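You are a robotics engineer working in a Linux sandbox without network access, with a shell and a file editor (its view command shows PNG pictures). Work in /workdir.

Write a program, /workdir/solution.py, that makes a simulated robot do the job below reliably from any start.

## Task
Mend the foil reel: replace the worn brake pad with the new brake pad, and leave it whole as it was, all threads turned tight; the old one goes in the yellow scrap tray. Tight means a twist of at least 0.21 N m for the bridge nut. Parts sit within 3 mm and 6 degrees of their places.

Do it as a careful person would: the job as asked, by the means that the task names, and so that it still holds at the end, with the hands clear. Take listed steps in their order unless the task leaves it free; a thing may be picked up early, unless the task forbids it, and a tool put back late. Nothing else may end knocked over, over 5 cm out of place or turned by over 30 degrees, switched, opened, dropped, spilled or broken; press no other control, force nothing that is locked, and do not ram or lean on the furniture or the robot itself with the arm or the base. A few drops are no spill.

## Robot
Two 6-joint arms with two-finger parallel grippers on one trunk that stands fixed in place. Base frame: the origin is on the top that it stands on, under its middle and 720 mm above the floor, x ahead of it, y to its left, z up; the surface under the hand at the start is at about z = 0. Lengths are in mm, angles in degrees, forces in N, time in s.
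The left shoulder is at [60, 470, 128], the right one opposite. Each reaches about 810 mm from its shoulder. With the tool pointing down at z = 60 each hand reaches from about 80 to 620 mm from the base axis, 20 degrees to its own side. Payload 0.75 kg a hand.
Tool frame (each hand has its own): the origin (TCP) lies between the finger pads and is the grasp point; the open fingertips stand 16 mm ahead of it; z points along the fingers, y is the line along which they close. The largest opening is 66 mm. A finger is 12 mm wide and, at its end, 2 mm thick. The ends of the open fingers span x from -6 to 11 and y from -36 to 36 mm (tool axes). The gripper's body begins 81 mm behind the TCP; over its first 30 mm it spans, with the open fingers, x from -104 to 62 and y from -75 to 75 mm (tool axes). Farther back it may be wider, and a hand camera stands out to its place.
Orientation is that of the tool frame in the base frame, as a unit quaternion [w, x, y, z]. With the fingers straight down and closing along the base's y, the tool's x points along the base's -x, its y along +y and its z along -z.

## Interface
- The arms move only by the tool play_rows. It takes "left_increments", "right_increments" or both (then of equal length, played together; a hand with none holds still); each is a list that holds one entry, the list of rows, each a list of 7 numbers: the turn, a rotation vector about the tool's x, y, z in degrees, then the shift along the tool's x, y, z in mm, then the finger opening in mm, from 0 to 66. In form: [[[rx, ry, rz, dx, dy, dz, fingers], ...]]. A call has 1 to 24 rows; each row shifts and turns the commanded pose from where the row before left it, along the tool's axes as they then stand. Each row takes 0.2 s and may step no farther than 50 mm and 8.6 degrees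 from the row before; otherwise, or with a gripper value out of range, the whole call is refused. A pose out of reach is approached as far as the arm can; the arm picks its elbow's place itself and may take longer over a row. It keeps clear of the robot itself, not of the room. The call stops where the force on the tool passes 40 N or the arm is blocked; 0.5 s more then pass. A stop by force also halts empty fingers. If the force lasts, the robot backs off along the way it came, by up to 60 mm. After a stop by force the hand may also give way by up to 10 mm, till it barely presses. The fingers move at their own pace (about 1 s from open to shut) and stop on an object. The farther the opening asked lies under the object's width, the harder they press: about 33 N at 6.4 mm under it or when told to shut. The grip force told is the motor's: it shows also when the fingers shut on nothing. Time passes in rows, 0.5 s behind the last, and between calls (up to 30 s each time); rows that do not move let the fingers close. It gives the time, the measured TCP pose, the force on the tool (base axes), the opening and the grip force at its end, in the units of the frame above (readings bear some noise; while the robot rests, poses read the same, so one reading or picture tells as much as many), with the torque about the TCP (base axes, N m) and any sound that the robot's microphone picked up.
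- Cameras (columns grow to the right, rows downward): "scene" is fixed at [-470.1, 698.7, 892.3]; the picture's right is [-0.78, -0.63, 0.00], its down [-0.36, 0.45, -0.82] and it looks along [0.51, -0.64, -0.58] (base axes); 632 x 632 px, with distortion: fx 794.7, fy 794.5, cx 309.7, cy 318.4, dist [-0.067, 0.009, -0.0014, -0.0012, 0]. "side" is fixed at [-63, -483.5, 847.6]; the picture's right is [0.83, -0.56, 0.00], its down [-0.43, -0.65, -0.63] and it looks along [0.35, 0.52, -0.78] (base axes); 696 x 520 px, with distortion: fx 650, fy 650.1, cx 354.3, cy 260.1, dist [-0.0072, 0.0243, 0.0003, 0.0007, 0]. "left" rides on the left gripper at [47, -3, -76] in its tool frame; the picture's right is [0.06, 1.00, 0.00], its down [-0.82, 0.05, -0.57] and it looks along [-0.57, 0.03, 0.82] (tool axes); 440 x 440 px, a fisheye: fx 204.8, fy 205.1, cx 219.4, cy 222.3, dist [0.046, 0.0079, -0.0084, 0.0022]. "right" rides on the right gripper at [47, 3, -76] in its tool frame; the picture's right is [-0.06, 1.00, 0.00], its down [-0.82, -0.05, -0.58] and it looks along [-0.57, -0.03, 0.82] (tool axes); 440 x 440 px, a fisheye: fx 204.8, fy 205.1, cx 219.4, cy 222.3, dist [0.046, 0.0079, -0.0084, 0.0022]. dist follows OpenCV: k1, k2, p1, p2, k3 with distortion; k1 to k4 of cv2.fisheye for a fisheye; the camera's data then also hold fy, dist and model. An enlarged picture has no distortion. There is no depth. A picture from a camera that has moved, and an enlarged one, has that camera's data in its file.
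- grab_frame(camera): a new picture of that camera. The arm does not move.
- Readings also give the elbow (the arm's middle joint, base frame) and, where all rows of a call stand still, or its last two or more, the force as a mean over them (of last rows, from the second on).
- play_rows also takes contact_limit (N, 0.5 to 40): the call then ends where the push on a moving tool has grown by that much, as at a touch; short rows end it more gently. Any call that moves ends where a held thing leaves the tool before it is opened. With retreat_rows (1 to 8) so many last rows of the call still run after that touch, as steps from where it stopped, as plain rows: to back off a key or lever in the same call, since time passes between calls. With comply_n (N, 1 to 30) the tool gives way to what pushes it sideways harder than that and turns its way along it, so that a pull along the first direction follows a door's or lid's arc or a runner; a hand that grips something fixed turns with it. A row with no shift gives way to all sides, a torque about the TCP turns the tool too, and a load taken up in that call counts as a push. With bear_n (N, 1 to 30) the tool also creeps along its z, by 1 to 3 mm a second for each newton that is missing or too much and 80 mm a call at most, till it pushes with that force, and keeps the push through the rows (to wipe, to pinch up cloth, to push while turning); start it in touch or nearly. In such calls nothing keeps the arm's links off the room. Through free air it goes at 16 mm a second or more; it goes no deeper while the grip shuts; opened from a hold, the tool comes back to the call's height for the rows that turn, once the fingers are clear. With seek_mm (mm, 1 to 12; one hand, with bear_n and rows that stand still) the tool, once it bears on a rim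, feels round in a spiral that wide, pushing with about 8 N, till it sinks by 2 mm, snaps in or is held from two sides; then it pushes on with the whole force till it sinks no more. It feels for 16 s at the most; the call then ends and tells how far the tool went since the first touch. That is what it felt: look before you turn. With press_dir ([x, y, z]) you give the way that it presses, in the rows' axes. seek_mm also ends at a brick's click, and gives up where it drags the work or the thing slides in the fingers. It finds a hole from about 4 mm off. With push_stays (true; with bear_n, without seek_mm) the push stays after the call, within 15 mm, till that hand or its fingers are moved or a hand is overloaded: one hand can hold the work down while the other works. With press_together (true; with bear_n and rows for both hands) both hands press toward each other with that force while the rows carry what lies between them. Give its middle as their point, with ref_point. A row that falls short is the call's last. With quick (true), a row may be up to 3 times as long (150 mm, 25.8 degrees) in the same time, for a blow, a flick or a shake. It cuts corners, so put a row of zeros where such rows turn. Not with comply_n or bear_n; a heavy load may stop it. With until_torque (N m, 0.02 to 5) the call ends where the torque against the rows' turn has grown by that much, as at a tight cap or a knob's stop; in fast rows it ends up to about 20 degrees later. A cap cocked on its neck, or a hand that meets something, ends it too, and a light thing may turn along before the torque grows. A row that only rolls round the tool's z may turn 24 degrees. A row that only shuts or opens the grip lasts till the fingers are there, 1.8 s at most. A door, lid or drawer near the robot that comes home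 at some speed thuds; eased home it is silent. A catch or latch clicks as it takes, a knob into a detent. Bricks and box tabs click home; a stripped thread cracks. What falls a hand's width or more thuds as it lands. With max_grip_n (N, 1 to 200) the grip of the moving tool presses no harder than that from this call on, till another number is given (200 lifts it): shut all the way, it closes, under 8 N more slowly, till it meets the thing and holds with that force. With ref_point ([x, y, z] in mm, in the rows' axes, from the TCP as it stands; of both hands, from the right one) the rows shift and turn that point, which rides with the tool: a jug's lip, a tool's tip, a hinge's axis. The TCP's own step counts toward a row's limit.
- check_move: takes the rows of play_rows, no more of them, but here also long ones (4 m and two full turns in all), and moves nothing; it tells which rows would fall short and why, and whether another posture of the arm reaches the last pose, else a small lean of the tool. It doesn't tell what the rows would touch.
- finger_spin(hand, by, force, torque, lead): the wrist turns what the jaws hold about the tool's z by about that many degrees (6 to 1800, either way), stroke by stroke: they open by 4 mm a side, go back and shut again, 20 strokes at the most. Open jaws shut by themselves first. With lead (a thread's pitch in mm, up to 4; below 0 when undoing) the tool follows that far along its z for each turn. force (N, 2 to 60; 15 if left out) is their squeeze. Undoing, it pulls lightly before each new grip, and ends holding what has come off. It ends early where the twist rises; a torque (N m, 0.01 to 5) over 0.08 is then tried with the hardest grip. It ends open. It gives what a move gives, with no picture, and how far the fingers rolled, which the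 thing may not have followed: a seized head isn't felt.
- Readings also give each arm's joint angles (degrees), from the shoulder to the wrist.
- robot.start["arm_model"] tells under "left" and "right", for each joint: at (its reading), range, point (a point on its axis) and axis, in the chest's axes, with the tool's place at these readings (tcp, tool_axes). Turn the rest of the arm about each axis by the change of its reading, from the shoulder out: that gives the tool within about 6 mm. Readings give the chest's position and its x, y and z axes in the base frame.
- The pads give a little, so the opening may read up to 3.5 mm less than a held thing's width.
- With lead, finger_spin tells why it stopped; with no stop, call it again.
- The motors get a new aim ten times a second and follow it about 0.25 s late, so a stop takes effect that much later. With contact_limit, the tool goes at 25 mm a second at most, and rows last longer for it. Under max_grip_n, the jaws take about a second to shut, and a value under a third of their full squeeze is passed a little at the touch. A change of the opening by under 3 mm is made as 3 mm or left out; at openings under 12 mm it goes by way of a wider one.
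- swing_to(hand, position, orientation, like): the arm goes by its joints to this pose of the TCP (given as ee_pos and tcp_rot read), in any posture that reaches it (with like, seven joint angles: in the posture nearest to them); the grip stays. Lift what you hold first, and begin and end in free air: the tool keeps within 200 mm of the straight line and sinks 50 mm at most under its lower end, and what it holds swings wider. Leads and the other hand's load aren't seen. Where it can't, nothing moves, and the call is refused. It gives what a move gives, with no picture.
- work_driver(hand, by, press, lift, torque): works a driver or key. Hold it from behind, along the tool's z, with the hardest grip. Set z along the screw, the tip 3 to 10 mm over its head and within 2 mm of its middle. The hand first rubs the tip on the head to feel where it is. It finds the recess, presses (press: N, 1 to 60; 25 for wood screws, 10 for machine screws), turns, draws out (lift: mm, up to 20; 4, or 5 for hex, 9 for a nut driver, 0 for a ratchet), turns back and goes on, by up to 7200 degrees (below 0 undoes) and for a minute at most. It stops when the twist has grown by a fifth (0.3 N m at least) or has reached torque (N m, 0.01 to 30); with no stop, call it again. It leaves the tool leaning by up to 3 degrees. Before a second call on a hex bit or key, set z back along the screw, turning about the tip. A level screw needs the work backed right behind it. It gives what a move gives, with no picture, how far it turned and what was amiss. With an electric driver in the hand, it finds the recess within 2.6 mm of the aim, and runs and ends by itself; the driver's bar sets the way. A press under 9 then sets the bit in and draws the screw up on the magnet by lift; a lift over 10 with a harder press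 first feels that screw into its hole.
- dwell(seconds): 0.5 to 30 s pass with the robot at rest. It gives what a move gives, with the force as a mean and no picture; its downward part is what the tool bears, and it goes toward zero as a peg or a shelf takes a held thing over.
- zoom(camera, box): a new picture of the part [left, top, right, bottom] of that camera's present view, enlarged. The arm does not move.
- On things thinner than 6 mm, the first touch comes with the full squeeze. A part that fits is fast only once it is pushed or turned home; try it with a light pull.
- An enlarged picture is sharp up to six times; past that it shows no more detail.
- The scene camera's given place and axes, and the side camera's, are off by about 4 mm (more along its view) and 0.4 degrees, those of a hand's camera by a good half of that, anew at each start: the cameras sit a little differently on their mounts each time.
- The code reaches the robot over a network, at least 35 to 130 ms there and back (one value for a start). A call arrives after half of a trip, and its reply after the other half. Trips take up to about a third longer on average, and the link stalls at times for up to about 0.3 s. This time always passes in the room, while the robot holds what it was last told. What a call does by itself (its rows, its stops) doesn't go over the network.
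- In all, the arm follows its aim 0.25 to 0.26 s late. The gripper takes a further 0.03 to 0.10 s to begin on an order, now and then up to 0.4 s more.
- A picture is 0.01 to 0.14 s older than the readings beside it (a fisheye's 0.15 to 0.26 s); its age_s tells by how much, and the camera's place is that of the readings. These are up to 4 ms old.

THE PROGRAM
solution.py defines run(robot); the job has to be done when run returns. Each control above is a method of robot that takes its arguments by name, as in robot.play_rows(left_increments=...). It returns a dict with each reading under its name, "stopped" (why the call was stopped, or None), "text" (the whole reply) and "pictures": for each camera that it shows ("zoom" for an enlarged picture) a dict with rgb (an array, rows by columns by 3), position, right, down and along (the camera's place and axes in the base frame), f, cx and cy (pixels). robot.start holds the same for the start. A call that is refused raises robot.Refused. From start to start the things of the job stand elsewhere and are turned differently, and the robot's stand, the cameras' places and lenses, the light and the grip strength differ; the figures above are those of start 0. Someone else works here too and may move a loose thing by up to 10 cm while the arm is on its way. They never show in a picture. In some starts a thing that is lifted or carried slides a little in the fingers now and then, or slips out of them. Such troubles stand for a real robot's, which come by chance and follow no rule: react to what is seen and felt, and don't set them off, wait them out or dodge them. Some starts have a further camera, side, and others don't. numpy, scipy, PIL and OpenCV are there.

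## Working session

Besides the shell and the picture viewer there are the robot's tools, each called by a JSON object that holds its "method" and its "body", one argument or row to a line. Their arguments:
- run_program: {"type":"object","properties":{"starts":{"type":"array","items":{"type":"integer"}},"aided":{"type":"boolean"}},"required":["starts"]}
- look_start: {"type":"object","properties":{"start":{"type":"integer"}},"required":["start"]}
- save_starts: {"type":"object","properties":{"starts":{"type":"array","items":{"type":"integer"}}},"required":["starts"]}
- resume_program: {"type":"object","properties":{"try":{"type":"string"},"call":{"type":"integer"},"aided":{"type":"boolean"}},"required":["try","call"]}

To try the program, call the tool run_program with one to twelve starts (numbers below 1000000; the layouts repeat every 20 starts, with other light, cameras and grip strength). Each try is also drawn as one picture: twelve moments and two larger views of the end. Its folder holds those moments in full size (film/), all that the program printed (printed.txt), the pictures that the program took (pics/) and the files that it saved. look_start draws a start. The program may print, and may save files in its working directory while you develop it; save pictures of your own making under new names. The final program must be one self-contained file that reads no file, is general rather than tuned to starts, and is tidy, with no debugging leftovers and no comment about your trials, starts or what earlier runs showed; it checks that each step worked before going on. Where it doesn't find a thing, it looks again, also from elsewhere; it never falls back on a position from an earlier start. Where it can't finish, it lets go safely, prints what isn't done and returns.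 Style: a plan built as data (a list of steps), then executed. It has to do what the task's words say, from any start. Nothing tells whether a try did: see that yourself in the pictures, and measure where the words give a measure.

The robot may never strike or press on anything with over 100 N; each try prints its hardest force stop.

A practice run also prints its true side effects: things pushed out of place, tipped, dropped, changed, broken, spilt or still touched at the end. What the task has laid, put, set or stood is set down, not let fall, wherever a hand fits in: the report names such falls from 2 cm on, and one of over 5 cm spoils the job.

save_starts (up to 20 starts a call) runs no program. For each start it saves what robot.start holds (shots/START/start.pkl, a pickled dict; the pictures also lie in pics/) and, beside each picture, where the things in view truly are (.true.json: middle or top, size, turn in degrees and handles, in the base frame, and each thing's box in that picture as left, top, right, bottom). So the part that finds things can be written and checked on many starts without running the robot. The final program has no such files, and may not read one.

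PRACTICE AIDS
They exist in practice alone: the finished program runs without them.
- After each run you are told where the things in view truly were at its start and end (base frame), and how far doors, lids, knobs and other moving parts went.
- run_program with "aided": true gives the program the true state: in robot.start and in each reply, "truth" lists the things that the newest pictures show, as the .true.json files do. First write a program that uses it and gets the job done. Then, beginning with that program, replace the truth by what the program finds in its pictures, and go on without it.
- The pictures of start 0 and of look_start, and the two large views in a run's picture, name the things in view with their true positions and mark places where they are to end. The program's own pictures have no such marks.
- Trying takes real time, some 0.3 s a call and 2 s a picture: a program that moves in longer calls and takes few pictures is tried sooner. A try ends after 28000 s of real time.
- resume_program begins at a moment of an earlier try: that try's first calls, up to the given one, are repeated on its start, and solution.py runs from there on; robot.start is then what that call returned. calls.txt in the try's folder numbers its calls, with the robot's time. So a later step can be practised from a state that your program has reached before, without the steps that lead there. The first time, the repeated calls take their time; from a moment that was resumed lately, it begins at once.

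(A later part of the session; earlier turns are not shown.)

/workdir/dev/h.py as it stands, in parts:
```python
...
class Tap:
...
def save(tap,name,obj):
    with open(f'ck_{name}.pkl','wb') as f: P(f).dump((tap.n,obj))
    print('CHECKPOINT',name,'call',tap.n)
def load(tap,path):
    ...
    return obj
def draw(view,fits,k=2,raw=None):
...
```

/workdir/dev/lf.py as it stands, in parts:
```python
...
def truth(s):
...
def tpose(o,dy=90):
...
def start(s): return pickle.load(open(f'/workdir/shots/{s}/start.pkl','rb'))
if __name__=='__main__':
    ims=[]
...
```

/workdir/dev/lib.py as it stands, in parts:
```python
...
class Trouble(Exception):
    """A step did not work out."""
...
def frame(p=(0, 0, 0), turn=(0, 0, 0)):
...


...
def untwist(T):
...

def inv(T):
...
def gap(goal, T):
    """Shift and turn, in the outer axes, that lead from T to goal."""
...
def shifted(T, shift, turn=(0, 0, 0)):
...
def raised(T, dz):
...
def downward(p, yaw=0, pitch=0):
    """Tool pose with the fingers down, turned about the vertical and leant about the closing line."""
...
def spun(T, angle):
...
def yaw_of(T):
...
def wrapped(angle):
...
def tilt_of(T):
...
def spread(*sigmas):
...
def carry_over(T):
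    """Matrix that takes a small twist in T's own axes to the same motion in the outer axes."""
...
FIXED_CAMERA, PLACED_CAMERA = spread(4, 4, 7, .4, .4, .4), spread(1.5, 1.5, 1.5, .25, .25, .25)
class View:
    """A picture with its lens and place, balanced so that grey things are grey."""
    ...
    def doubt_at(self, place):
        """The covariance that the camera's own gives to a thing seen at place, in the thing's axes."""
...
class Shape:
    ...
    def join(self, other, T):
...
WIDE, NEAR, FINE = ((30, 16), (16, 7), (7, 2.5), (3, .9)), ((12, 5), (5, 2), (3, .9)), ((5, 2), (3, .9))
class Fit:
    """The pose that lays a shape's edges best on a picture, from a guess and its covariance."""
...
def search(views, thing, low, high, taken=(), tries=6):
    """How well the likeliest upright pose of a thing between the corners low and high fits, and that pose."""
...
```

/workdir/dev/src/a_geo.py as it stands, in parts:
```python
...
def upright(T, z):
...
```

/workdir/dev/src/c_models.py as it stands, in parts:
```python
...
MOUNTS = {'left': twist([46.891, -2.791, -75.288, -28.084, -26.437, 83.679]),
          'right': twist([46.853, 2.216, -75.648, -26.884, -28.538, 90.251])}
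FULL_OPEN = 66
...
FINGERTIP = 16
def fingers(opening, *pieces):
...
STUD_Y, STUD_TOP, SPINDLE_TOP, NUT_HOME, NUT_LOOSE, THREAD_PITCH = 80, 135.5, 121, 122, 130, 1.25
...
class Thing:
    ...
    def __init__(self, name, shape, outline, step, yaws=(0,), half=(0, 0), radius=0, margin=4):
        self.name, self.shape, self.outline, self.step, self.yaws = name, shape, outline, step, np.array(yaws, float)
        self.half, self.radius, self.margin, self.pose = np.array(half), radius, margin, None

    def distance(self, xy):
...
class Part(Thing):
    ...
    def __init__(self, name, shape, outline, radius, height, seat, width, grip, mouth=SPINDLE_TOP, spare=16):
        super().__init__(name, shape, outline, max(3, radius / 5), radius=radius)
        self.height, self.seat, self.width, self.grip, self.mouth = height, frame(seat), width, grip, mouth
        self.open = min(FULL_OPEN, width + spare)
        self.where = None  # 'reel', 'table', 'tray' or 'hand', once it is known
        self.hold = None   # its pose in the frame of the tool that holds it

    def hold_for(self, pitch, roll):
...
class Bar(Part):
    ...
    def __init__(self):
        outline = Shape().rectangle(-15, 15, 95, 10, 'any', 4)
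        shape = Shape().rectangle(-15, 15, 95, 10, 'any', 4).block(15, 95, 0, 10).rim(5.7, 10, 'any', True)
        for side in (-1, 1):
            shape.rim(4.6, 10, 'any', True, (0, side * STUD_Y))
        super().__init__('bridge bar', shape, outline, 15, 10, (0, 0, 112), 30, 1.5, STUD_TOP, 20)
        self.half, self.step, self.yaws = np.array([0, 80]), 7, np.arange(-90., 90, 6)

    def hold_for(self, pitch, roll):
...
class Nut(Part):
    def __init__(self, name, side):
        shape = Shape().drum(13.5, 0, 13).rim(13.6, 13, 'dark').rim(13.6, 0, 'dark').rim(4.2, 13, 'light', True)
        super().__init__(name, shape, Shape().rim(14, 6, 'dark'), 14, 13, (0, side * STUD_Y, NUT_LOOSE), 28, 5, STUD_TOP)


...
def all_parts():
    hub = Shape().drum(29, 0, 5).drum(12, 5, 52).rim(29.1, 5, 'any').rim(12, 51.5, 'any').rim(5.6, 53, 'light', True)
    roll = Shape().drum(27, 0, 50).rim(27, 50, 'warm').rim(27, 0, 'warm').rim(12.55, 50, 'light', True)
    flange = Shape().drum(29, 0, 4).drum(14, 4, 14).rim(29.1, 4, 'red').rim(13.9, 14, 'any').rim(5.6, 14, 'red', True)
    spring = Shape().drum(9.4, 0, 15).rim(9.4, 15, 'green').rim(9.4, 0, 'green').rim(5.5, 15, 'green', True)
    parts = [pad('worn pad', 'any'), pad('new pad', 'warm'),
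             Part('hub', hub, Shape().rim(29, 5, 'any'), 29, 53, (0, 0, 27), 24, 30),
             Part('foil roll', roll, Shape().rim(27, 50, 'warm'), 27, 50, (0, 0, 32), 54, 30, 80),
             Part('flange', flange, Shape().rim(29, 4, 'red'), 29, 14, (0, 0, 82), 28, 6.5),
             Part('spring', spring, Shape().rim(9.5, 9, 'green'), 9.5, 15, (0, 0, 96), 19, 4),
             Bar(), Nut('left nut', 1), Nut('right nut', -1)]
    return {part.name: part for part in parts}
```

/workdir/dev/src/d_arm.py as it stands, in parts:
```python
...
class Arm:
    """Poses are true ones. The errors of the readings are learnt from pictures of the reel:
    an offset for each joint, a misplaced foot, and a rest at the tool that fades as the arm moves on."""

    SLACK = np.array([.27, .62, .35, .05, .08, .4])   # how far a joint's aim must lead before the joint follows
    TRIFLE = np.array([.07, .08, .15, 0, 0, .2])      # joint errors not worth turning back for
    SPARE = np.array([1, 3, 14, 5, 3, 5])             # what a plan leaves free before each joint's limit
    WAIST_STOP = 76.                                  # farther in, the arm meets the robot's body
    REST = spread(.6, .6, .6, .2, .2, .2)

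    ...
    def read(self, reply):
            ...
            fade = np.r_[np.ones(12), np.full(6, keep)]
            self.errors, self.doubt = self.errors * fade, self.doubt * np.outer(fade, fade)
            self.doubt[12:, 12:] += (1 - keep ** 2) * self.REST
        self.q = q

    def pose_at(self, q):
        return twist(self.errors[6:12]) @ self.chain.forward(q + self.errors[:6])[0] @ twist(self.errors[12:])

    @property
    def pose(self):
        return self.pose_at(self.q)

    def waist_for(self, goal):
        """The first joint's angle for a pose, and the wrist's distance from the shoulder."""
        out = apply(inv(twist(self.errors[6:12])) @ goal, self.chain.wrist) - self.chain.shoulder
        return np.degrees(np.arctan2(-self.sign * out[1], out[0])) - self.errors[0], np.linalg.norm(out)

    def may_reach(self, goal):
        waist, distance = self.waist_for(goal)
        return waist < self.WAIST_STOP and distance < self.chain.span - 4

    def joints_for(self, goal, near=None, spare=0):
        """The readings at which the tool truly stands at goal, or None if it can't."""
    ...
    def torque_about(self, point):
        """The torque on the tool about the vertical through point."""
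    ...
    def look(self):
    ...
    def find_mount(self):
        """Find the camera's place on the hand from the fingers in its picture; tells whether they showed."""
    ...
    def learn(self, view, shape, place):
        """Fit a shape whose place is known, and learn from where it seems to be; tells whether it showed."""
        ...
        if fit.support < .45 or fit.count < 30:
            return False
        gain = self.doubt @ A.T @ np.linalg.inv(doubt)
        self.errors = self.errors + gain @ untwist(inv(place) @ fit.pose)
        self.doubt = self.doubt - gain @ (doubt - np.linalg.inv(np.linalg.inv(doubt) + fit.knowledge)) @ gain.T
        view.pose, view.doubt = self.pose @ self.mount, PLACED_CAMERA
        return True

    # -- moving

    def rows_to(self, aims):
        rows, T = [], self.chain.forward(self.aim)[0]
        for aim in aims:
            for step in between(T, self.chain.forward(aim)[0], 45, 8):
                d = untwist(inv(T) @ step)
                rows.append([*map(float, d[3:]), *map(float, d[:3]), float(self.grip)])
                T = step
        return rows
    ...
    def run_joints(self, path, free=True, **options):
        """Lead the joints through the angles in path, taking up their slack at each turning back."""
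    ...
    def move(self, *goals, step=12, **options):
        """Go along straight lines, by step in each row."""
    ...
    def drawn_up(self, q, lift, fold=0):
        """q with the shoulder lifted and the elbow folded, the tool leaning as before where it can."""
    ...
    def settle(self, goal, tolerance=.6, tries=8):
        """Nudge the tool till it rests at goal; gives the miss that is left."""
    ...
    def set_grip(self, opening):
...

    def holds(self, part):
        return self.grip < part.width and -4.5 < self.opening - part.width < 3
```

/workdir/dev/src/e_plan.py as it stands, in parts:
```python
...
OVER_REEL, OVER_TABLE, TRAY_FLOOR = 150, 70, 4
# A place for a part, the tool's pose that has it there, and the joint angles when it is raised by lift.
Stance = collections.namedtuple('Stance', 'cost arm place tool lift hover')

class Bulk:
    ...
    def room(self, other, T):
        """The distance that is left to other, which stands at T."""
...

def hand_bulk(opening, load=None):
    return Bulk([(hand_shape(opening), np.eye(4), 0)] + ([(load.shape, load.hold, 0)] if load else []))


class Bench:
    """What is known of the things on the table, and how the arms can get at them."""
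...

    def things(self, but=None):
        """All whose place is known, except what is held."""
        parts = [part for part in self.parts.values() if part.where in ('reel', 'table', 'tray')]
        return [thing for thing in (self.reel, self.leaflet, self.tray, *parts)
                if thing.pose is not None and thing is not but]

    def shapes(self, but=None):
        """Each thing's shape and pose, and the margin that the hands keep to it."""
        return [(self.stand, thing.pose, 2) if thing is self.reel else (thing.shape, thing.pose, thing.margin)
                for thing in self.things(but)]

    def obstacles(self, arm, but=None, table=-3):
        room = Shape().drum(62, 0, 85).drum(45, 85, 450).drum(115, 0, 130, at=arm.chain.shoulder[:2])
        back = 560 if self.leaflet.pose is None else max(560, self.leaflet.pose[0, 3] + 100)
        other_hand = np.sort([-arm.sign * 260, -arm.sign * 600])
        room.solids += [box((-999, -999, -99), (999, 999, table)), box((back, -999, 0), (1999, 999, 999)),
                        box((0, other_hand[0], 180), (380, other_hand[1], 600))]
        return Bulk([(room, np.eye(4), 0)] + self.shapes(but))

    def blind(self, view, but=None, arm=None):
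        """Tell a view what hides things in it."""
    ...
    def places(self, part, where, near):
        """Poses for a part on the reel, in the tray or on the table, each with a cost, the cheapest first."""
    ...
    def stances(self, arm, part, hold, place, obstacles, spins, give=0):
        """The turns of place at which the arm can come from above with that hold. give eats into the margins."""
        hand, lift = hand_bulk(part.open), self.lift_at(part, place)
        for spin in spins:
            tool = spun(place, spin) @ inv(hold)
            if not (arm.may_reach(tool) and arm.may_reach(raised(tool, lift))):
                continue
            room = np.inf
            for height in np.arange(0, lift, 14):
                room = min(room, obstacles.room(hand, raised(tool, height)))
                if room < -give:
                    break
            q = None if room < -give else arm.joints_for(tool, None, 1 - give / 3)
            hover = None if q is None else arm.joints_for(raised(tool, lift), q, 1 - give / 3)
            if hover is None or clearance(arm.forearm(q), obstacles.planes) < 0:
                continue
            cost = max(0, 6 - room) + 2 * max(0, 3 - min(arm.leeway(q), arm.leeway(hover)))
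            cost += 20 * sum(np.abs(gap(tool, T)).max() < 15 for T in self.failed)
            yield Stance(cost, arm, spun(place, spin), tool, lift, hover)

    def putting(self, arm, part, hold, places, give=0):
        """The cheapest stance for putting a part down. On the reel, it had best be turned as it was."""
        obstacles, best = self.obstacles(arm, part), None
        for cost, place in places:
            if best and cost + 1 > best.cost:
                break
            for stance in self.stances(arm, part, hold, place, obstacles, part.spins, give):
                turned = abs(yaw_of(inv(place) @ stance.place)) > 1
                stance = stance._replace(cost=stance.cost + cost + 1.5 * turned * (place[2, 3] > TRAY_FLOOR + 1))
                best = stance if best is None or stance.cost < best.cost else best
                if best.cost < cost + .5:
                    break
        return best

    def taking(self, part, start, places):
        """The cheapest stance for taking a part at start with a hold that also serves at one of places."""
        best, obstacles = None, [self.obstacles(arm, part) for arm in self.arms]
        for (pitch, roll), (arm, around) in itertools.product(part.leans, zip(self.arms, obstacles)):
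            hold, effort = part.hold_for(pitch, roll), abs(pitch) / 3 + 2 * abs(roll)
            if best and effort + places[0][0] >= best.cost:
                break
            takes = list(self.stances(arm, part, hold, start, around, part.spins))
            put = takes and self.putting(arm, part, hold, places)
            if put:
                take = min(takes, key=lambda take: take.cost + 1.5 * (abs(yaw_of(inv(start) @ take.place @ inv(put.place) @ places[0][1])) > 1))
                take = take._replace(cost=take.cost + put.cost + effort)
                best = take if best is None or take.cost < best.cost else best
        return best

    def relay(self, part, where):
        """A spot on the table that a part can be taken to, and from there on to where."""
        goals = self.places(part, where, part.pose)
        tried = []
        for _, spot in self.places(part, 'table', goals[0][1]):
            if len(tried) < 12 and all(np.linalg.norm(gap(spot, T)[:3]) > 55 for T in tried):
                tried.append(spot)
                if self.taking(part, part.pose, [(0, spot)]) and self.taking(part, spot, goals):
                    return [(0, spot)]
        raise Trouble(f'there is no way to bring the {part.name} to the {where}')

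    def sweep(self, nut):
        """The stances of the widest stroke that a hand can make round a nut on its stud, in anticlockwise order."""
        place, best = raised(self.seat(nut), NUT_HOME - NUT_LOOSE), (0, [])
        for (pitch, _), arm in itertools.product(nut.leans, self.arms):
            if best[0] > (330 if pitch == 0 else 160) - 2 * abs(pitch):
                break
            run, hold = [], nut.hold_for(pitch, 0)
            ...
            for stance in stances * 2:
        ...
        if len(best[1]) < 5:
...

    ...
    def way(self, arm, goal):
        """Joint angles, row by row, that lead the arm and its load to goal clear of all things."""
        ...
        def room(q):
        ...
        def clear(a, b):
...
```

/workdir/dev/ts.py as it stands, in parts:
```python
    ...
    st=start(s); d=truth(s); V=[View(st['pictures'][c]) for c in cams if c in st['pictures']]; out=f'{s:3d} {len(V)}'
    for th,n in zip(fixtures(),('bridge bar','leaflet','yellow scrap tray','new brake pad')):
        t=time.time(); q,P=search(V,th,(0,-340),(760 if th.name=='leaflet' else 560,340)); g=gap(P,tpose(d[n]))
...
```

```bash
cd /workdir; python - <<'E'
p='/workdir/dev/src/c_models.py'; s=open(p).read()
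s=s.replace("        self.half, self.radius, self.margin, self.pose = np.array(half), radius, margin, None\n",
"        self.half, self.radius, self.margin = np.array(half), radius, margin\n        self.pose = self.where = None  # where is 'reel', 'table', 'tray' or 'hand', or None while it is not known\n")
s=s.replace("        self.where = None  # 'reel', 'table', 'tray' or 'hand', once it is known\n        self.hold = None   # its pose","        self.hold = None  # its pose")
open(p,'w').write(s)
p='/workdir/dev/src/e_plan.py'; s=open(p).read()
s=s.replace("'cost arm place tool lift hover'","'cost arm spin place tool lift hover'")
s=s.replace('''def hand_bulk(''','''def cheapest(stances):
    """The first of stances that is good enough, else the cheapest, else None."""
    best = None
    for stance in stances:
        if best is None or stance.cost < best.cost - .7:
            best = stance
        if best.cost < 1.5:
            break
    return best


def hand_bulk(''')
a=s.index("    def things(self"); b=s.index("    def obstacles(")
s=s[:a]+'''    def things(self, but=None):
        """All that stand at a known place."""
        return [thing for thing in (self.reel, self.leaflet, self.tray, *self.parts.values())
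                if thing.where not in (None, 'hand') and thing is not but]

    def shapes(self, but=None):
        """Each thing's shape and pose, and the margin that the hands keep to it."""
        return [(self.stand, thing.pose, 2) if thing is self.reel else
                (thing.shape, thing.pose, 1 if thing.where == 'reel' else thing.margin) for thing in self.things(but)]

'''+s[b:]
s=s.replace("yield Stance(cost, arm, spun(","yield Stance(cost, arm, spin, spun(")
a=s.index("    def putting("); b=s.index("    def relay(")
s=s[:a]+'''    def putting(self, arm, part, hold, places, give=0):
        """A cheap stance for putting a part down at one of places, or None."""
        obstacles, found = self.obstacles(arm, part), []
        for cost, place in places:
            stance = cheapest(self.stances(arm, part, hold, place, obstacles, part.spins, give))
            if stance:
                found.append(stance._replace(cost=stance.cost + cost))
                if stance.cost < 3 or len(found) == 8:
                    break
        return cheapest(found)

    def taking(self, part, start, places):
        """A cheap stance for taking a part at start with a hold that also serves at one of places, or None.
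        It had best arrive there unturned."""
        best, obstacles = None, [self.obstacles(arm, part) for arm in self.arms]
        for (pitch, roll), (arm, around) in itertools.product(part.leans, zip(self.arms, obstacles)):
            hold, effort = part.hold_for(pitch, roll), abs(pitch) / 3 + 2 * abs(roll)
            if best and effort + places[0][0] + 2 > best.cost:
                break
            put = any(self.stances(arm, part, hold, start, around, part.spins)) and self.putting(arm, part, hold, places)
            if put:
                take = cheapest(self.stances(arm, part, hold, start, around, [put.spin, *part.spins]))
                take = take._replace(cost=take.cost + put.cost + effort)
                best = take if best is None or take.cost < best.cost else best
        return best

'''+s[b:]
open(p,'w').write(s)
E
cat > dev/src/f_job.py <<'E'


# ---------------------------------------------------------------- the work

TIGHT = .3  # N m, well over what the bridge nuts need


class Stroke:
    """A hand that turns a nut on its stud through an arc of stances. Angles count anticlockwise from the first."""

    def __init__(self, nut, stances):
        self.nut, self.first, self.arm, self.arc = nut, stances[0], stances[0].arm, 10 * (len(stances) - 1)
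        self.hold, self.plumb = inv(self.first.tool) @ self.first.place, tilt_of(self.first.tool) > 179

    def tool(self, angle, rise=0):
        return upright(spun(self.first.place, angle), self.nut.pose[2, 3] + rise) @ inv(self.hold)

    @property
    def angle(self):
        rough = self.arm.sign * (self.arm.q[5] - self.first.hover[5])
        return rough + wrapped(yaw_of(inv(self.first.place) @ self.arm.pose @ self.hold) - rough)

    def swing(self, by, rise=0, press=0, **options):
        if self.plumb:
            return self.arm.roll(by, rise, **options)
        shares = np.linspace(0, 1, int(abs(by) / 6.5) + 2)[1:]
        goals = [self.tool(self.angle + share * by, share * rise - press) for share in shares]
        return self.arm.move(*goals, free=self.arm.grip > self.nut.width, **options)

    def grip_at(self, angle, run_up=0):
        """Take the nut anew; gives the joints' friction as felt in a run-up with open fingers."""
        self.arm.set_grip(self.nut.open)
        self.swing(angle - run_up - self.angle)
        self.arm.settle(self.tool(self.angle), 1.2, 3)
        if run_up:
            self.swing(run_up)
        friction = self.arm.torque_about(self.nut.pose[:3, 3])
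        self.arm.clamp(self.nut)
        return friction

    def turn(self, by, press=0, **options):
        """Turn the gripped nut and follow it along its thread; tells whether nothing held it up."""
        def height_after(angle):
            return np.clip(self.nut.pose[2, 3] + angle * THREAD_PITCH / 360, NUT_HOME, NUT_LOOSE)
        start = self.angle
        if press:
            self.arm.move(raised(self.arm.pose, -press), free=False)
        whole = self.swing(by, height_after(by) - self.nut.pose[2, 3], press, **options)
        self.nut.pose = upright(self.nut.pose, height_after(self.angle - start))
        log('turn', by, whole, self.angle - start, self.nut.pose[2, 3], gap(self.arm.pose, self.tool(self.angle)), self.arm.opening, self.arm.torque_about(self.nut.pose[:3, 3]), self.arm.reply[self.arm.side + '_force'], truly(self.nut))  #D
        return whole

    def comes_off(self):
        start = self.arm.pose
        for pull in (4, 12):
            self.arm.move(raised(start, pull), step=3, free=False)
            log('pull', pull, self.arm.pose[2, 3] - start[2, 3])  #D
            if self.arm.pose[2, 3] < start[2, 3] + .6 * pull:
                self.arm.move(start, free=False)
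                return False
        return True

    def undo(self):
        for _ in range(4500 // self.arc):
            self.grip_at(0)
            self.turn(self.arc)
            if self.nut.pose[2, 3] > NUT_LOOSE - 1.5 and self.comes_off():
                return
        raise Trouble(f'the {self.nut.name} does not come off')

    def comes_tight(self):
        """Go on in small steps with a fresh grip, till the twist is up or the fingers begin to slip."""
        friction, twists = self.grip_at(min(self.arc - 12, self.arc / 2 + 25), -10), []
        while len(twists) < 12:
            self.turn(-4)
            twists.append(self.arm.torque_about(self.nut.pose[:3, 3]) - friction)
            if twists[-1] > TIGHT or .8 * TIGHT < max(twists[:-2], default=0) == max(twists):
                print(f'the {self.nut.name} is tight at {max(twists):.2f} N m')
                return True
        return False

    def do_up(self):
        for _ in range(4500 // self.arc):
            self.grip_at(self.arc)
            press = 2.5 * (self.nut.pose[2, 3] > NUT_LOOSE - 2.5)
            if not self.turn(-self.arc, press, until_torque=.12) and self.comes_tight():
                return
        raise Trouble(f'the {self.nut.name} does not come tight')


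class Job:
    """Each step goes by what is known of the things, so that it can be taken up again after a trouble."""

    def __init__(self, robot):
        self.robot, self.arms = robot, [Arm(robot, side) for side in ('left', 'right')]
        self.bench = Bench(self.arms)
        self.cameras = {name: None for name in robot.start['pictures'] if name not in MOUNTS}
        self.stance = None  # the one under which a hand is at work

    # -- getting about

    def go(self, arm, q):
        for mover, goal in [(other, other.home) for other in self.arms if other is not arm and other.away] + [(arm, q)]:
            mover.run_joints(self.bench.way(mover, goal))

    def hover(self, stance):
        self.stance = None
        self.go(stance.arm, stance.hover)
        self.stance = stance

    def rise(self):
        """Straight up from the work."""
        arm, top = self.stance.arm, self.stance.tool[2, 3] + self.stance.lift
        if arm.pose[2, 3] < top:
            arm.move(raised(arm.pose, top - arm.pose[2, 3]), step=8, free=arm.load is None)

    def look_from(self, arm, p, yaw):
        """A view from above the point p, or from as near to it as the hand gets."""
        obstacles, hand = self.bench.obstacles(arm), hand_bulk(arm.grip, arm.load)
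        for point in np.linspace(p, arm.pose_at(arm.home)[:3, 3], 16):
            q = arm.joints_for(downward(point, yaw), None, 1)
            if q is not None and obstacles.room(hand, arm.pose_at(q)) > 8:
                self.stance = None
                self.go(arm, q)
                break
        return arm.look()

    # -- finding

    def fixed_views(self):
        views = [View(self.robot.grab_frame(camera=name)['pictures'][name]) for name in self.cameras]
        for view, pose in zip(views, self.cameras.values()):
            if pose is not None:
                view.pose, view.doubt = pose, PLACED_CAMERA
        return views

    def spotted(self, thing, views):
        """Search the views for a thing on the table, first near where it last was."""
        fields = [((0, -460), (760 if thing is self.bench.leaflet else 600, 460))]
        if thing.pose is not None:
            fields.insert(0, (thing.pose[:2, 3] - 130, thing.pose[:2, 3] + 130))
        for low, high in fields:
            quality, pose = search([self.bench.blind(view, thing) for view in views], thing, low, high, self.bench.things(thing))
            log('search', thing.name, len(views), quality, None if pose is None else untwist(pose), truly(thing))  #D
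            if quality > .47:
                thing.pose, thing.where = pose, 'table'
                return True
        return False

    def locate(self, thing, views):
        """Find a thing in these views, or else with further ones from one lookout after another."""
        lookouts = [(arm, (x, arm.sign * y, 230), arm.sign * yaw) for x, y, yaw in LOOKOUTS for arm in self.arms]
        while not self.spotted(thing, views):
            if not lookouts:
                raise Trouble(f'the {thing.name} is nowhere to be seen')
            views = views[-5:] + [self.look_from(*lookouts.pop(0))]

    def survey(self):
        bench, reel = self.bench, self.bench.reel
        for arm in self.arms:
            if arm.away:
                arm.run_joints(arm.swing([arm.q, arm.drawn_up(arm.q, 8), arm.drawn_up(arm.home, 20), arm.home]))
            if not arm.find_mount():
                print(f'the {arm.side} fingers do not show well; their camera is taken to sit as usual')
        views = self.fixed_views()
        self.locate(reel, views)
        for name, view in zip(self.cameras, views):
            fit = Fit(view, reel.shape, reel.pose, view.doubt_at(reel.pose), WIDE)
            if fit.support > .5:
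                self.cameras[name] = reel.pose @ inv(fit.pose) @ view.pose
        for part in bench.parts.values():
            if part.name != 'new pad':
                part.pose, part.where = reel.pose @ part.home, 'reel'
        views = []
        for arm in self.arms:
            for x, y, z, yaw in REEL_LOOKOUTS:
                view = self.look_from(arm, reel.pose[:3, 3] + [x, arm.sign * y, z], arm.sign * yaw)
                if not arm.learn(view, reel.shape, reel.pose):
                    raise Trouble(f'the {arm.side} hand does not see the reel')
                views.append(view)
        self.rest()
        views += self.fixed_views()
        for thing in (bench.leaflet, bench.tray, bench.parts['new pad']):
            self.locate(thing, views)

    def sight_reel(self, arm):
        """Learn from the reel where the hand is, and see how its load sits."""
        view, reel = arm.look(), self.bench.reel
        if not arm.learn(self.bench.blind(view, reel, arm), self.bench.stand, reel.pose):
            raise Trouble(f'the {arm.side} hand does not see the reel')
        if arm.load:
            arm.see_load(view)
        return view

    def sight(self, arm, thing):
        """See from close by where a thing stands; gives how far that is from where it was thought to be."""
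        if thing.where == 'reel':
            view, guess, doubt = self.sight_reel(arm), thing.pose, spread(.6, .6, 3, .5, .5, .1)
        else:
            view, guess = arm.look(), upright(thing.pose, TRAY_FLOOR * (thing.where == 'tray'))
            doubt = spread(8, 8, 2.5, 1, 1, 6 * thing.half.any() + .1)
        fit = Fit(self.bench.blind(view, thing, arm), thing.shape, guess, doubt, NEAR if thing.where == 'reel' else WIDE)
        note(view, fit, 'sight', thing.name, gap(fit.pose, thing.pose), untwist(fit.pose), truly(thing))  #D
        if fit.support < .4:
            thing.where = None
            raise Trouble(f'the {thing.name} is not where it was')
        moved_by, thing.pose = np.linalg.norm(gap(fit.pose, thing.pose)[:3]), fit.pose
        return moved_by

    # -- taking and putting

    def take(self, part, where):
        bench = self.bench
        stance = bench.taking(part, part.pose, bench.places(part, where, part.pose))
        stance = stance or bench.taking(part, part.pose, bench.relay(part, where))
        arm, hold = stance.arm, inv(stance.tool) @ part.pose
        log('take', part.name, arm.side, stance.cost, stance.spin, yaw_of(stance.tool), 180 - tilt_of(stance.tool), stance.hover)  #D
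        arm.set_grip(part.open)
        self.hover(stance)
        for height in (stance.lift, part.height - part.grip + 10):
            if height < stance.lift:
                arm.move(raised(part.pose, height) @ inv(hold))
            if part.where == 'reel':
                self.sight_reel(arm)
            elif self.sight(arm, part) > 15:
                return self.rise()
        arm.settle(raised(part.pose, height) @ inv(hold), 1, 3)
        arm.move(part.pose @ inv(hold), step=5)
        miss = arm.settle(part.pose @ inv(hold), .9, 3)
        log('at', miss, gap(arm.pose, part.pose @ inv(hold)))  #D
        arm.clamp(part)
        self.lift_off(arm, part, hold)

    def lift_off(self, arm, part, hold):
        arm.load, part.where, part.hold = part, 'hand', hold
        self.rise()
        arm.see_load(arm.look())

    def sinks(self, arm, part, place, within, step=4):
        """Lower the held part to place; tells whether it came that near to it."""
        for push in (3, 8):
            arm.move(raised(place, -push) @ inv(part.hold), step=step, free=False)
            log('sink', place[2, 3], push, gap(arm.pose @ part.hold, place), arm.reply[arm.side + '_force'])  #D
            if (arm.pose @ part.hold)[2, 3] < place[2, 3] + within:
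                return True
        return False

    def slide_on(self, arm, part, place):
        """Find the tip that the part goes onto, and lead the part down to its seat."""
        mouth, seat = raised(place, part.mouth - place[2, 3]), place[2, 3]
        self.sight_reel(arm)
        for nudge in NUDGES:
            above = shifted(mouth, (*nudge, 4))
            arm.move(above @ inv(part.hold), step=8)
            self.sight_reel(arm)
            miss = arm.settle(above @ inv(part.hold))
            log('mouth', nudge, miss, gap(arm.pose @ part.hold, above), truly(part))  #D
            if self.sinks(arm, part, shifted(mouth, (*nudge, max(-8, seat - part.mouth))), 3, 2):
                break
        else:
            raise Trouble(f'the {part.name} does not go on')
        for z in [*np.arange(part.mouth - 22, seat + 8, -20), seat]:
            if not self.sinks(arm, part, raised(place, z - seat), 3.5):
                raise Trouble(f'the {part.name} sticks')

    def put(self, part, where):
        bench, arm = self.bench, next(arm for arm in self.arms if arm.load is part)
        stance = bench.putting(arm, part, part.hold, bench.places(part, where, part.pose), 2)
        if not stance and where != 'table':
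            where, stance = 'table', bench.putting(arm, part, part.hold, bench.relay(part, where, arm), 2)
        if not stance:
            raise Trouble(f'there is no place for the {part.name}')
        log('put', part.name, where, arm.side, stance.cost, stance.spin, untwist(stance.place), yaw_of(stance.tool), stance.hover)  #D
        self.hover(stance)
        if where == 'reel':
            self.slide_on(arm, part, stance.place)
        else:
            if where == 'tray' and self.sight(arm, bench.tray) > 6:
                return
            arm.see_load(arm.look())
            arm.move(raised(stance.place, 18) @ inv(part.hold))
            arm.settle(raised(stance.place, 18) @ inv(part.hold), 1.2, 2)
            if not self.sinks(arm, part, stance.place, 5):
                raise Trouble(f'something is under the {part.name}')
        arm.load, part.pose, part.where = None, stance.place, where
        arm.set_grip(part.open)
        self.rise()
        if self.sight(arm, part) > 3 and where == 'reel':
            part.where = 'astray'
            raise Trouble(f'the {part.name} is not home')

    def at_nut(self, nut, end):
        """Bring a hand round a nut on its stud, at the first or the last stance of its stroke."""
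        stances = self.bench.sweep(nut)
        stroke, arm = Stroke(nut, stances), stances[0].arm
        log('sweep', nut.name, arm.side, stroke.arc, 180 - tilt_of(stances[0].tool), stances[0].hover, stances[-1].hover)  #D
        arm.set_grip(nut.open)
        self.hover(stances[end])
        self.sight(arm, nut)
        nut.pose = upright(self.bench.seat(nut), np.clip(nut.pose[2, 3], NUT_HOME, NUT_LOOSE))
        arm.move(stroke.tool(stroke.angle, 16))
        arm.settle(stroke.tool(stroke.angle, 16), 1, 3)
        arm.move(stroke.tool(stroke.angle), step=5)
        return stroke

    # -- steps

    def bring(self, name, where):
        part = self.bench.parts[name]
        for _ in range(12):
            for thing in (part, self.bench.tray):
                if thing.where is None:
                    self.locate(thing, self.fixed_views() + [arm.look() for arm in self.arms])
            if part.where == where:
                return
            if part.where == 'hand':
                self.put(part, where)
            elif part.where == 'reel' and isinstance(part, Nut):
                stroke = self.at_nut(part, 0)
                stroke.undo()
                self.lift_off(stroke.arm, part, stroke.hold)
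            else:
                self.take(part, where)
        raise Trouble(f'the {name} does not get there')

    def tighten(self, name):
        self.bring(name, 'reel')
        nut = self.bench.parts[name]
        stroke = self.at_nut(nut, -1)
        stroke.do_up()
        stroke.arm.set_grip(nut.open)
        self.rise()
        self.sight(stroke.arm, nut)
        if nut.pose[2, 3] > NUT_HOME + 2.5:
            raise Trouble(f'the {name} is not down on the bar')

    def rest(self):
        self.stance = None
        for arm in self.arms:
            if arm.away:
                arm.run_joints(self.bench.way(arm, arm.home))

    # -- troubles

    def recover(self):
        """Note what has left a hand, and get the hand at work clear."""
        for arm in self.arms:
            if arm.load and not arm.holds(arm.load):
                arm.load.pose = upright(arm.pose @ arm.load.hold, 0)
                arm.load.where = arm.load = None
        if self.stance:
            arm = self.stance.arm
            self.bench.failed.append(self.stance.tool)
            if not arm.load and arm.grip < arm.opening + 3:
                arm.set_grip(min(FULL_OPEN, max(self.stance.opening, arm.grip)))
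            self.rise()
            self.stance = None


NUDGES = [(0, 0), (0, 0), (1.5, 0), (-1.5, 0), (0, 1.5), (0, -1.5)]
REEL_LOOKOUTS = [(10, 130, 205, 0), (10, 90, 185, -40), (10, 80, 170, 20)]  # from the reel, toward the hand's side
LOOKOUTS = [(230, 200, -60), (330, 260, 0), (200, 250, 90), (300, 120, 150), (380, 330, -100)]

PLAN = [
    ('survey',),
    ('bring', 'left nut', 'table'),
    ('bring', 'right nut', 'table'),
    ('bring', 'bridge bar', 'table'),
    ('bring', 'spring', 'table'),
    ('bring', 'flange', 'table'),
    ('bring', 'foil roll', 'table'),
    ('bring', 'hub', 'table'),
    ('bring', 'worn pad', 'tray'),
    ('bring', 'new pad', 'reel'),
    ('bring', 'hub', 'reel'),
    ('bring', 'foil roll', 'reel'),
    ('bring', 'flange', 'reel'),
    ('bring', 'spring', 'reel'),
    ('bring', 'bridge bar', 'reel'),
    ('bring', 'left nut', 'reel'),
    ('tighten', 'left nut'),
    ('bring', 'right nut', 'reel'),
    ('tighten', 'right nut'),
    ('rest',),
]


def carry_out(job, step, tries=6):
    for attempt in range(tries):
        try:
            if attempt:
                job.recover()
            getattr(job, step[0])(*step[1:])
            return True
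        except (Trouble, job.robot.Refused) as trouble:
            print(f'{" ".join(step)}: {trouble}')
    return False


def run(robot):
    job = Job(robot)
    for i, step in enumerate(PLAN):
        if not carry_out(job, step):
            print('Not done:', '; '.join(' '.join(step) for step in PLAN[i:]))
            return
    print('The reel is mended.')
E
python - <<'E'
p='/workdir/dev/src/d_arm.py'; s=open(p).read()
s=s.replace('''    def holds(self, part):
        return self.grip < part.width and -4.5 < self.opening - part.width < 3
''','''    def holds(self, part):
        return self.grip < part.width and -4.5 < self.opening - part.width < 3

    def clamp(self, part):
        self.set_grip(max(part.width - 9, 12.5))
        log('clamp', part.name, self.opening, self.reply[self.side + '_gripper_force'])  #D
        if not self.holds(part):
            raise Trouble(f'the fingers do not hold the {part.name}')
''')
s=s.replace('''    # -- moving
''','''    def see_load(self, view):
        """Find anew how the held part sits between the fingers."""
        part = self.load
        if not self.holds(part):
            raise Trouble(f'the {part.name} has left the fingers')
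        view.blinds, A = view.own_blinds, carry_over(inv(part.hold) @ frame((0, 0, FINGERTIP - 3)))
        fit = Fit(view, part.shape, self.pose @ part.hold, A @ spread(2, .6, 2, .5, 2.5, .5) @ A.T)
        note(view, fit, 'load', part.name, untwist(inv(part.hold) @ inv(self.pose) @ fit.pose), untwist(fit.pose), truly(part))  #D
        if fit.support > .4:
            part.hold = inv(self.pose) @ fit.pose

    # -- moving
''')
s=s.replace('''    def waist_for(''','''    @property
    def away(self):
        return np.abs(self.q - self.home).max() > 5

    def waist_for(''')
open(p,'w').write(s)
p='/workdir/dev/src/e_plan.py'; s=open(p).read()
s=s.replace("'cost arm spin place tool lift hover'","'cost arm spin place tool opening lift hover'")
s=s.replace("spun(place, spin), tool, lift, hover)","spun(place, spin), tool, part.open, lift, hover)")
s=s.replace('''    def relay(self, part, where):
        """A spot on the table that a part can be taken to, and from there on to where."""
        goals = self.places(part, where, part.pose)
        tried = []
''','''    def relay(self, part, where, holder=None):
        """A spot on the table that a part can be brought to, and from there on to where."""
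        goals, tried = self.places(part, where, part.pose), []
''')
s=s.replace('''                if self.taking(part, part.pose, [(0, spot)]) and self.taking(part, spot, goals):''','''                first_leg = self.putting(holder, part, part.hold, [(0, spot)]) if holder else self.taking(part, part.pose, [(0, spot)])
                if first_leg and self.taking(part, spot, goals):''')
s=s.replace("place, best = raised(self.seat(nut), NUT_HOME - NUT_LOOSE), (0, [])","place, best = self.reel.pose @ nut.home, (0, [])")
open(p,'w').write(s)
p='/workdir/dev/src/c_models.py'; s=open(p).read()
s=s.replace("        self.open = min(FULL_OPEN, width + spare)\n","        self.home, self.open = self.seat, min(FULL_OPEN, width + spare)\n")
s=s.replace("(0, side * STUD_Y, NUT_LOOSE), 28, 5, STUD_TOP)\n","(0, side * STUD_Y, NUT_LOOSE), 28, 5, STUD_TOP, 14)\n        self.home = frame((0, side * STUD_Y, NUT_HOME))\n")
open(p,'w').write(s)
E
cat > dev/tail.py <<'E'


# ================= development tail
import sys, os, pickle
sys.path.insert(0, '/workdir/dev')
import h as H
DEV = dict(tap=None, n=0, t0=time.process_time(), f=None)
NAMES = {'reel': 'bridge bar', 'scrap tray': 'yellow', 'left nut': 'nut', 'right nut': 'nut', 'new pad': 'new brake', 'worn pad': 'worn'}

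def fmt(a):
    if isinstance(a, (float, np.floating)): return f'{a:.2f}'
    if isinstance(a, np.ndarray): return '[' + ' '.join(f'{x:.1f}' for x in a.ravel()) + ']'
    return str(a)

def log(*a):
    tap = DEV['tap']
    line = (f'#{tap.n} ' if tap else '') + ' '.join(map(fmt, a))
    if DEV['f']: DEV['f'].write(line + '\n'); DEV['f'].flush()
    elif DEV.get('echo'): sys.stdout.write(line + '\n')

def truly(thing):
    tap = DEV['tap']
    if not tap or not tap.truth: return ''
    key = NAMES.get(thing.name, thing.name)
    return 'T' + str([(t.get('centre'), t.get('yaw'), t.get('tilt')) for t in tap.truth if key in t['name']])

def note(view, fit, *a):
    DEV['n'] += 1
    tap = DEV['tap']; name = f'{tap.n if tap else 0:04d}_{a[0]}'
    log(*a, f'sup {fit.support:.2f} n {fit.count}')
    if tap:
        os.makedirs('fits', exist_ok=True)
        cv2.imwrite(f'fits/{name}.jpg', H.draw(view, [fit], 2)[:, :, ::-1], [1, 80])
        pickle.dump((a, dict(view.__dict__, rgb=None), cv2.imencode('.png', tap.pic['rgb'])[1], fit.pose), open(f'fits/{name}.pkl', 'wb'))

_print = print
def print(*a):
    _print(*a); log('PRINT', *a)

def run(robot):
    import types
    mod = types.ModuleType(Job.__module__); mod.__dict__.update(globals()); sys.modules[Job.__module__] = mod
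    robot = DEV['tap'] = H.Tap(robot); DEV['f'] = open('log.txt', 'w')
    first, job = 0, None
    if RESUME:
        first, job = H.load(robot, RESUME)
        if hasattr(sys.modules.get('patch', None), 'x'): pass
        exec(PATCH)
    job = job or Job(robot)
    for i, step in list(enumerate(PLAN))[first:STOP]:
        log('=====', i, step, 't', job.arms[0].reply['time_s'], job.arms[1].reply['time_s'], 'cpu', time.process_time() - DEV['t0'])
        ok = carry_out(job, step)
        if not ok:
            print('Not done:', '; '.join(' '.join(step) for step in PLAN[i:]))
            give_up(job) if 'give_up' in globals() else None
            return
        H.save(robot, f'{i + 1:02d}', (i + 1, job))
    print('The reel is mended.' if STOP is None else 'stopped as asked', 'cpu', round(time.process_time() - DEV['t0']))
E
cat > dev/build.py <<'E'
"""build.py [final] [resume=PATH] [stop=N] [patch=CODE]"""
import glob,sys,re
src=''.join(open(f).read() for f in sorted(glob.glob('/workdir/dev/src/*.py')))
o=dict(a.split('=',1) for a in sys.argv[1:] if '=' in a)
dev=src+open('/workdir/dev/tail.py').read()+f"\nRESUME={o.get('resume')!r}\nSTOP={o.get('stop')}\nPATCH={o.get('patch','')!r}\n"
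open('/workdir/dev/lib.py','w').write(dev)
if 'final' in sys.argv:
    open('/workdir/solution.py','w').write(''.join(l for l in src.splitlines(True) if not l.rstrip().endswith('#D')))
elif 'lib' not in sys.argv:
    open('/workdir/solution.py','w').write("import sys; sys.path.insert(0,'/workdir/dev')\nfrom lib import run\n")
E
python - <<'E'
p='/workdir/dev/tail.py'; s=open(p).read()
s=s.replace("""    import types
    mod = types.ModuleType(Job.__module__); mod.__dict__.update(globals()); sys.modules[Job.__module__] = mod
""","").replace("        if hasattr(sys.modules.get('patch', None), 'x'): pass\n","")
open(p,'w').write(s)
p='/workdir/dev/h.py'; s=open(p).read()
s=s.replace("    print('CHECKPOINT',name,'call',tap.n)","    open('checkpoints.txt','a').write(f'{name} call {tap.n}\\n')")
open(p,'w').write(s)
E
cat > dev/tp.py <<'E'
# offline planner test on the true layouts
from lf import *
import lib,time
class R: Refused=KeyError
def setup(s):
    r=R(); r.start=start(s); d=truth(s); job=Job(r); b=job.bench
    for th,n in ((b.reel,'bridge bar'),(b.leaflet,'leaflet'),(b.tray,'yellow scrap tray'),(b.parts['new pad'],'new brake pad')):
        th.pose,th.where=tpose(d[n]),'table'
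    for p in b.parts.values():
        if p.name!='new pad': p.pose,p.where=b.reel.pose@p.home,'reel'
    for a in job.arms: a.q=a.home.copy()
    return job
def go(job,arm,q):
    n=0
    for o in job.arms:
        if o is not arm and o.away: n+=len(job.bench.way(o,o.home)); o.q=o.home.copy()
    n+=len(job.bench.way(arm,q)); arm.q=q.copy(); return n
def desc(st): return f'{st.arm.side[0]} c{st.cost:4.1f} yaw{yaw_of(st.tool):5.0f} pitch{np.degrees(np.arcsin(st.tool[2,0])):4.0f} roll{np.degrees(np.arcsin(st.tool[2,1])):3.0f} at({st.place[0,3]:.0f},{st.place[1,3]:.0f},{yaw_of(st.place):.0f})'
def sim(s,job=None,out=print):
    job=job or setup(s); b=job.bench; T0=time.process_time()
    for step in PLAN[1:-1]:
        t=time.process_time(); part=b.parts[step[1]]; msg=f'{s:2d} {" ".join(step):26s}'
        try:
            if step[0]=='tighten' or (isinstance(part,Nut) and part.where=='reel'):
                sw=b.sweep(part); st=sw[-1 if step[0]=='tighten' else 0]; n=go(job,st.arm,st.hover); msg+=f' sweep {10*len(sw)-10} {desc(st)} r{n}'
                if step[0]=='tighten': part.pose=b.reel.pose@part.home; out(msg+f' {time.process_time()-t:.1f}s'); continue
                st=sw[-1]; arm=st.arm; arm.q=st.hover; arm.load,part.where,part.hold=part,'hand',inv(st.tool)@st.place
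            goal=step[2]
            while part.where!=goal:
                if part.where!='hand':
                    st=b.taking(part,part.pose,b.places(part,goal,part.pose)) or b.taking(part,part.pose,b.relay(part,goal))
                    arm=st.arm; arm.grip=arm.opening=part.open; n=go(job,arm,st.hover); msg+=f' take {desc(st)} r{n}'
                    arm.load,part.where,part.hold=part,'hand',inv(st.tool)@part.pose
                arm.grip,arm.opening=part.width-9,part.width; where=goal
                st=b.putting(arm,part,part.hold,b.places(part,where,part.pose),2)
                if not st: where,st='table',b.putting(arm,part,part.hold,b.relay(part,where,arm),2); msg+=' RELAY'
                n=go(job,arm,st.hover); msg+=f' | put {desc(st)} r{n}'
                arm.load,part.pose,part.where=None,st.place,where; arm.grip=arm.opening=part.open
        except Trouble as e:
            out(msg+' FAIL '+str(e)); return False
        out(msg+f' {time.process_time()-t:.1f}s')
    out(f'{s} total {time.process_time()-T0:.0f}s'); return True
if __name__=='__main__':
    for s in map(int,sys.argv[1:]): sim(s)
E
python dev/build.py; cd dev; time python tp.py 6 19
```

```text
 6 bring left nut table       sweep 330 l c 5.1 yaw  130 pitch   0 roll  0 at(230,80,130) r30 | put l c 7.5 yaw   -0 pitch   0 roll  0 at(140,240,-0) r18 0.7s
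 6 bring right nut table      sweep 330 r c 6.3 yaw -100 pitch   0 roll  0 at(230,-80,-100) r29 | put r c 3.2 yaw   -0 pitch   0 roll  0 at(280,-200,-0) r36 0.4s
 6 bring bridge bar table     take r c 9.5 yaw   90 pitch   0 roll  0 at(230,0,180) r18 | put r c 9.5 yaw   30 pitch   0 roll  0 at(380,-260,-60) r19 0.5s
 6 bring spring table         take l c12.7 yaw   -0 pitch   0 roll  0 at(230,0,-0) r29 | put l c 9.4 yaw   -0 pitch   0 roll  0 at(220,300,-0) r15 2.7s
 6 bring flange table         take l c11.4 yaw   -0 pitch   0 roll  0 at(230,0,-0) r14 | put l c10.3 yaw   -0 pitch   0 roll  0 at(300,380,-0) r23 0.6s
 6 bring foil roll table      take r c11.0 yaw   -0 pitch   0 roll  0 at(230,0,-0) r25 | put r c10.4 yaw   -0 pitch   0 roll  0 at(400,-380,-0) r20 0.7s
 6 bring hub table            take r c16.1 yaw   -0 pitch   0 roll  0 at(230,0,-0) r19 | put r c15.6 yaw   -0 pitch   0 roll  0 at(280,-400,-0) r18 0.7s
 6 bring worn pad tray        take r c12.7 yaw   -0 pitch  17 roll  0 at(230,0,-0) r17 | put r c 0.8 yaw  -19 pitch  17 roll  0 at(123,-226,-19) r15 1.3s
 6 bring new pad reel         take l c12.3 yaw -163 pitch  17 roll  0 at(230,193,-163) r32 | put l c 6.2 yaw    0 pitch  17 roll  0 at(230,0,-0) r34 1.8s
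 6 bring hub reel             take r c 1.6 yaw   -0 pitch   0 roll  0 at(280,-400,-0) r24 | put r c 0.6 yaw   -0 pitch   0 roll  0 at(230,0,-0) r18 0.3s
 6 bring foil roll reel       take r c 0.6 yaw   -0 pitch   0 roll  0 at(400,-380,-0) r20 | put r c 0.6 yaw   -0 pitch   0 roll  0 at(230,0,-0) r19 0.3s
 6 bring flange reel          take l c 1.7 yaw   -0 pitch   0 roll  0 at(300,380,-0) r25 | put l c 1.1 yaw   -0 pitch   0 roll  0 at(230,0,-0) r23 0.5s
 6 bring spring reel          take l c 4.6 yaw   -0 pitch   0 roll  0 at(220,300,-0) r14 | put l c 3.3 yaw   -0 pitch   0 roll  0 at(230,0,-0) r16 0.7s
 6 bring bridge bar reel      take r c 3.2 yaw   30 pitch   0 roll  0 at(380,-260,120) r29 | put r c 0.0 yaw   90 pitch   0 roll  0 at(230,0,-0) r19 0.2s
 6 bring left nut reel        take l c 1.0 yaw   -0 pitch   0 roll  0 at(140,240,-0) r28 | put l c 0.0 yaw   -0 pitch   0 roll  0 at(230,80,-0) r11 0.1s
 6 tighten left nut           sweep 330 l c 6.2 yaw  100 pitch   0 roll  0 at(230,80,100) r16 0.1s
 6 bring right nut reel       take r c 0.0 yaw   -0 pitch   0 roll  0 at(280,-200,-0) r30 | put r c 0.0 yaw   -0 pitch   0 roll  0 at(230,-80,-0) r9 0.1s
 6 tighten right nut          sweep 330 r c 5.1 yaw -130 pitch   0 roll  0 at(230,-80,-130) r34 0.1s
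6 total 12s
19 bring left nut table       sweep 130 l c 2.9 yaw  -50 pitch  26 roll  0 at(130,80,-50) r17 | put l c 5.1 yaw   -0 pitch  26 roll  0 at(280,220,-0) r20 0.8s
19 bring right nut table      sweep 130 r c 2.3 yaw  -80 pitch  26 roll  0 at(130,-80,-80) r29 | put r c 7.1 yaw  -40 pitch  26 roll  0 at(180,-260,-40) r17 0.8s
19 bring bridge bar table     take l c36.4 yaw   87 pitch  45 roll  3 at(130,0,180) r37 | put l c 9.4 yaw  -33 pitch  45 roll  3 at(340,300,-120) r36 0.4s
19 bring spring table         take r c17.6 yaw  -10 pitch  17 roll  0 at(130,0,-10) r29 | put r c 8.0 yaw  -50 pitch  17 roll  0 at(180,-180,-40) r10 0.6s
19 bring flange table         take r c18.8 yaw   -0 pitch  17 roll  0 at(130,0,-0) r12 | put r c11.1 yaw   -0 pitch  17 roll  0 at(320,-400,-0) r31 0.7s
19 bring foil roll table      take l c19.7 yaw   -0 pitch  17 roll  0 at(130,0,-0) r28 | put l c12.0 yaw   -0 pitch  17 roll  0 at(360,420,-0) r26 0.7s
19 bring hub table            take l c23.1 yaw   -0 pitch  17 roll  0 at(130,0,-0) r26 | put l c15.4 yaw   -0 pitch  17 roll  0 at(200,280,-0) r16 0.9s
19 bring worn pad tray        take r c15.8 yaw -180 pitch -26 roll  0 at(130,0,-180) r30 | put r c 1.3 yaw  169 pitch -26 roll  0 at(49,-178,-11) r17 0.9s
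19 bring new pad reel         take l c14.9 yaw  174 pitch -21 roll  0 at(172,193,174) r49 | put l c 5.7 yaw -180 pitch -21 roll  0 at(130,0,-0) r14 1.2s
19 bring hub reel             take l c 7.7 yaw   -0 pitch  17 roll  0 at(200,280,-0) r29 | put l c 2.0 yaw   -0 pitch  17 roll  0 at(130,0,-0) r17 0.6s
19 bring foil roll reel       take l c 7.7 yaw   -0 pitch  17 roll  0 at(360,420,-0) r26 | put l c 2.0 yaw   -0 pitch  17 roll  0 at(130,0,-0) r26 0.9s
19 bring flange reel          take r c 7.7 yaw   -0 pitch  17 roll  0 at(320,-400,-0) r30 | put r c 2.1 yaw   -0 pitch  17 roll  0 at(130,0,-0) r29 0.8s
19 bring spring reel          take r c 9.6 yaw  -50 pitch  17 roll  0 at(180,-180,-50) r10 | put r c 3.9 yaw  -10 pitch  17 roll  0 at(130,0,-0) r10 0.5s
19 bring bridge bar reel      take l c27.2 yaw  -33 pitch  45 roll  3 at(340,300,60) r29 | put l c 3.9 yaw   87 pitch  45 roll  3 at(130,0,-0) r36 1.3s
19 bring left nut reel        take l c 4.7 yaw   -0 pitch  14 roll  0 at(280,220,-0) r22 | put l c 0.0 yaw   -0 pitch  14 roll  0 at(130,80,-0) r16 0.4s
19 tighten left nut           sweep 130 l c 2.3 yaw   80 pitch  26 roll  0 at(130,80,80) r15 1.2s
19 bring right nut reel       take r c 5.9 yaw  -40 pitch  14 roll  0 at(180,-260,-40) r32 | put r c 0.0 yaw    0 pitch  14 roll  0 at(130,-80,-0) r11 0.3s
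19 tighten right nut          sweep 130 r c 2.9 yaw   50 pitch  26 roll  0 at(130,-80,50) r9 1.2s
19 total 14s
real	0m27.334s
user	0m26.939s
sys	0m0.356s
```

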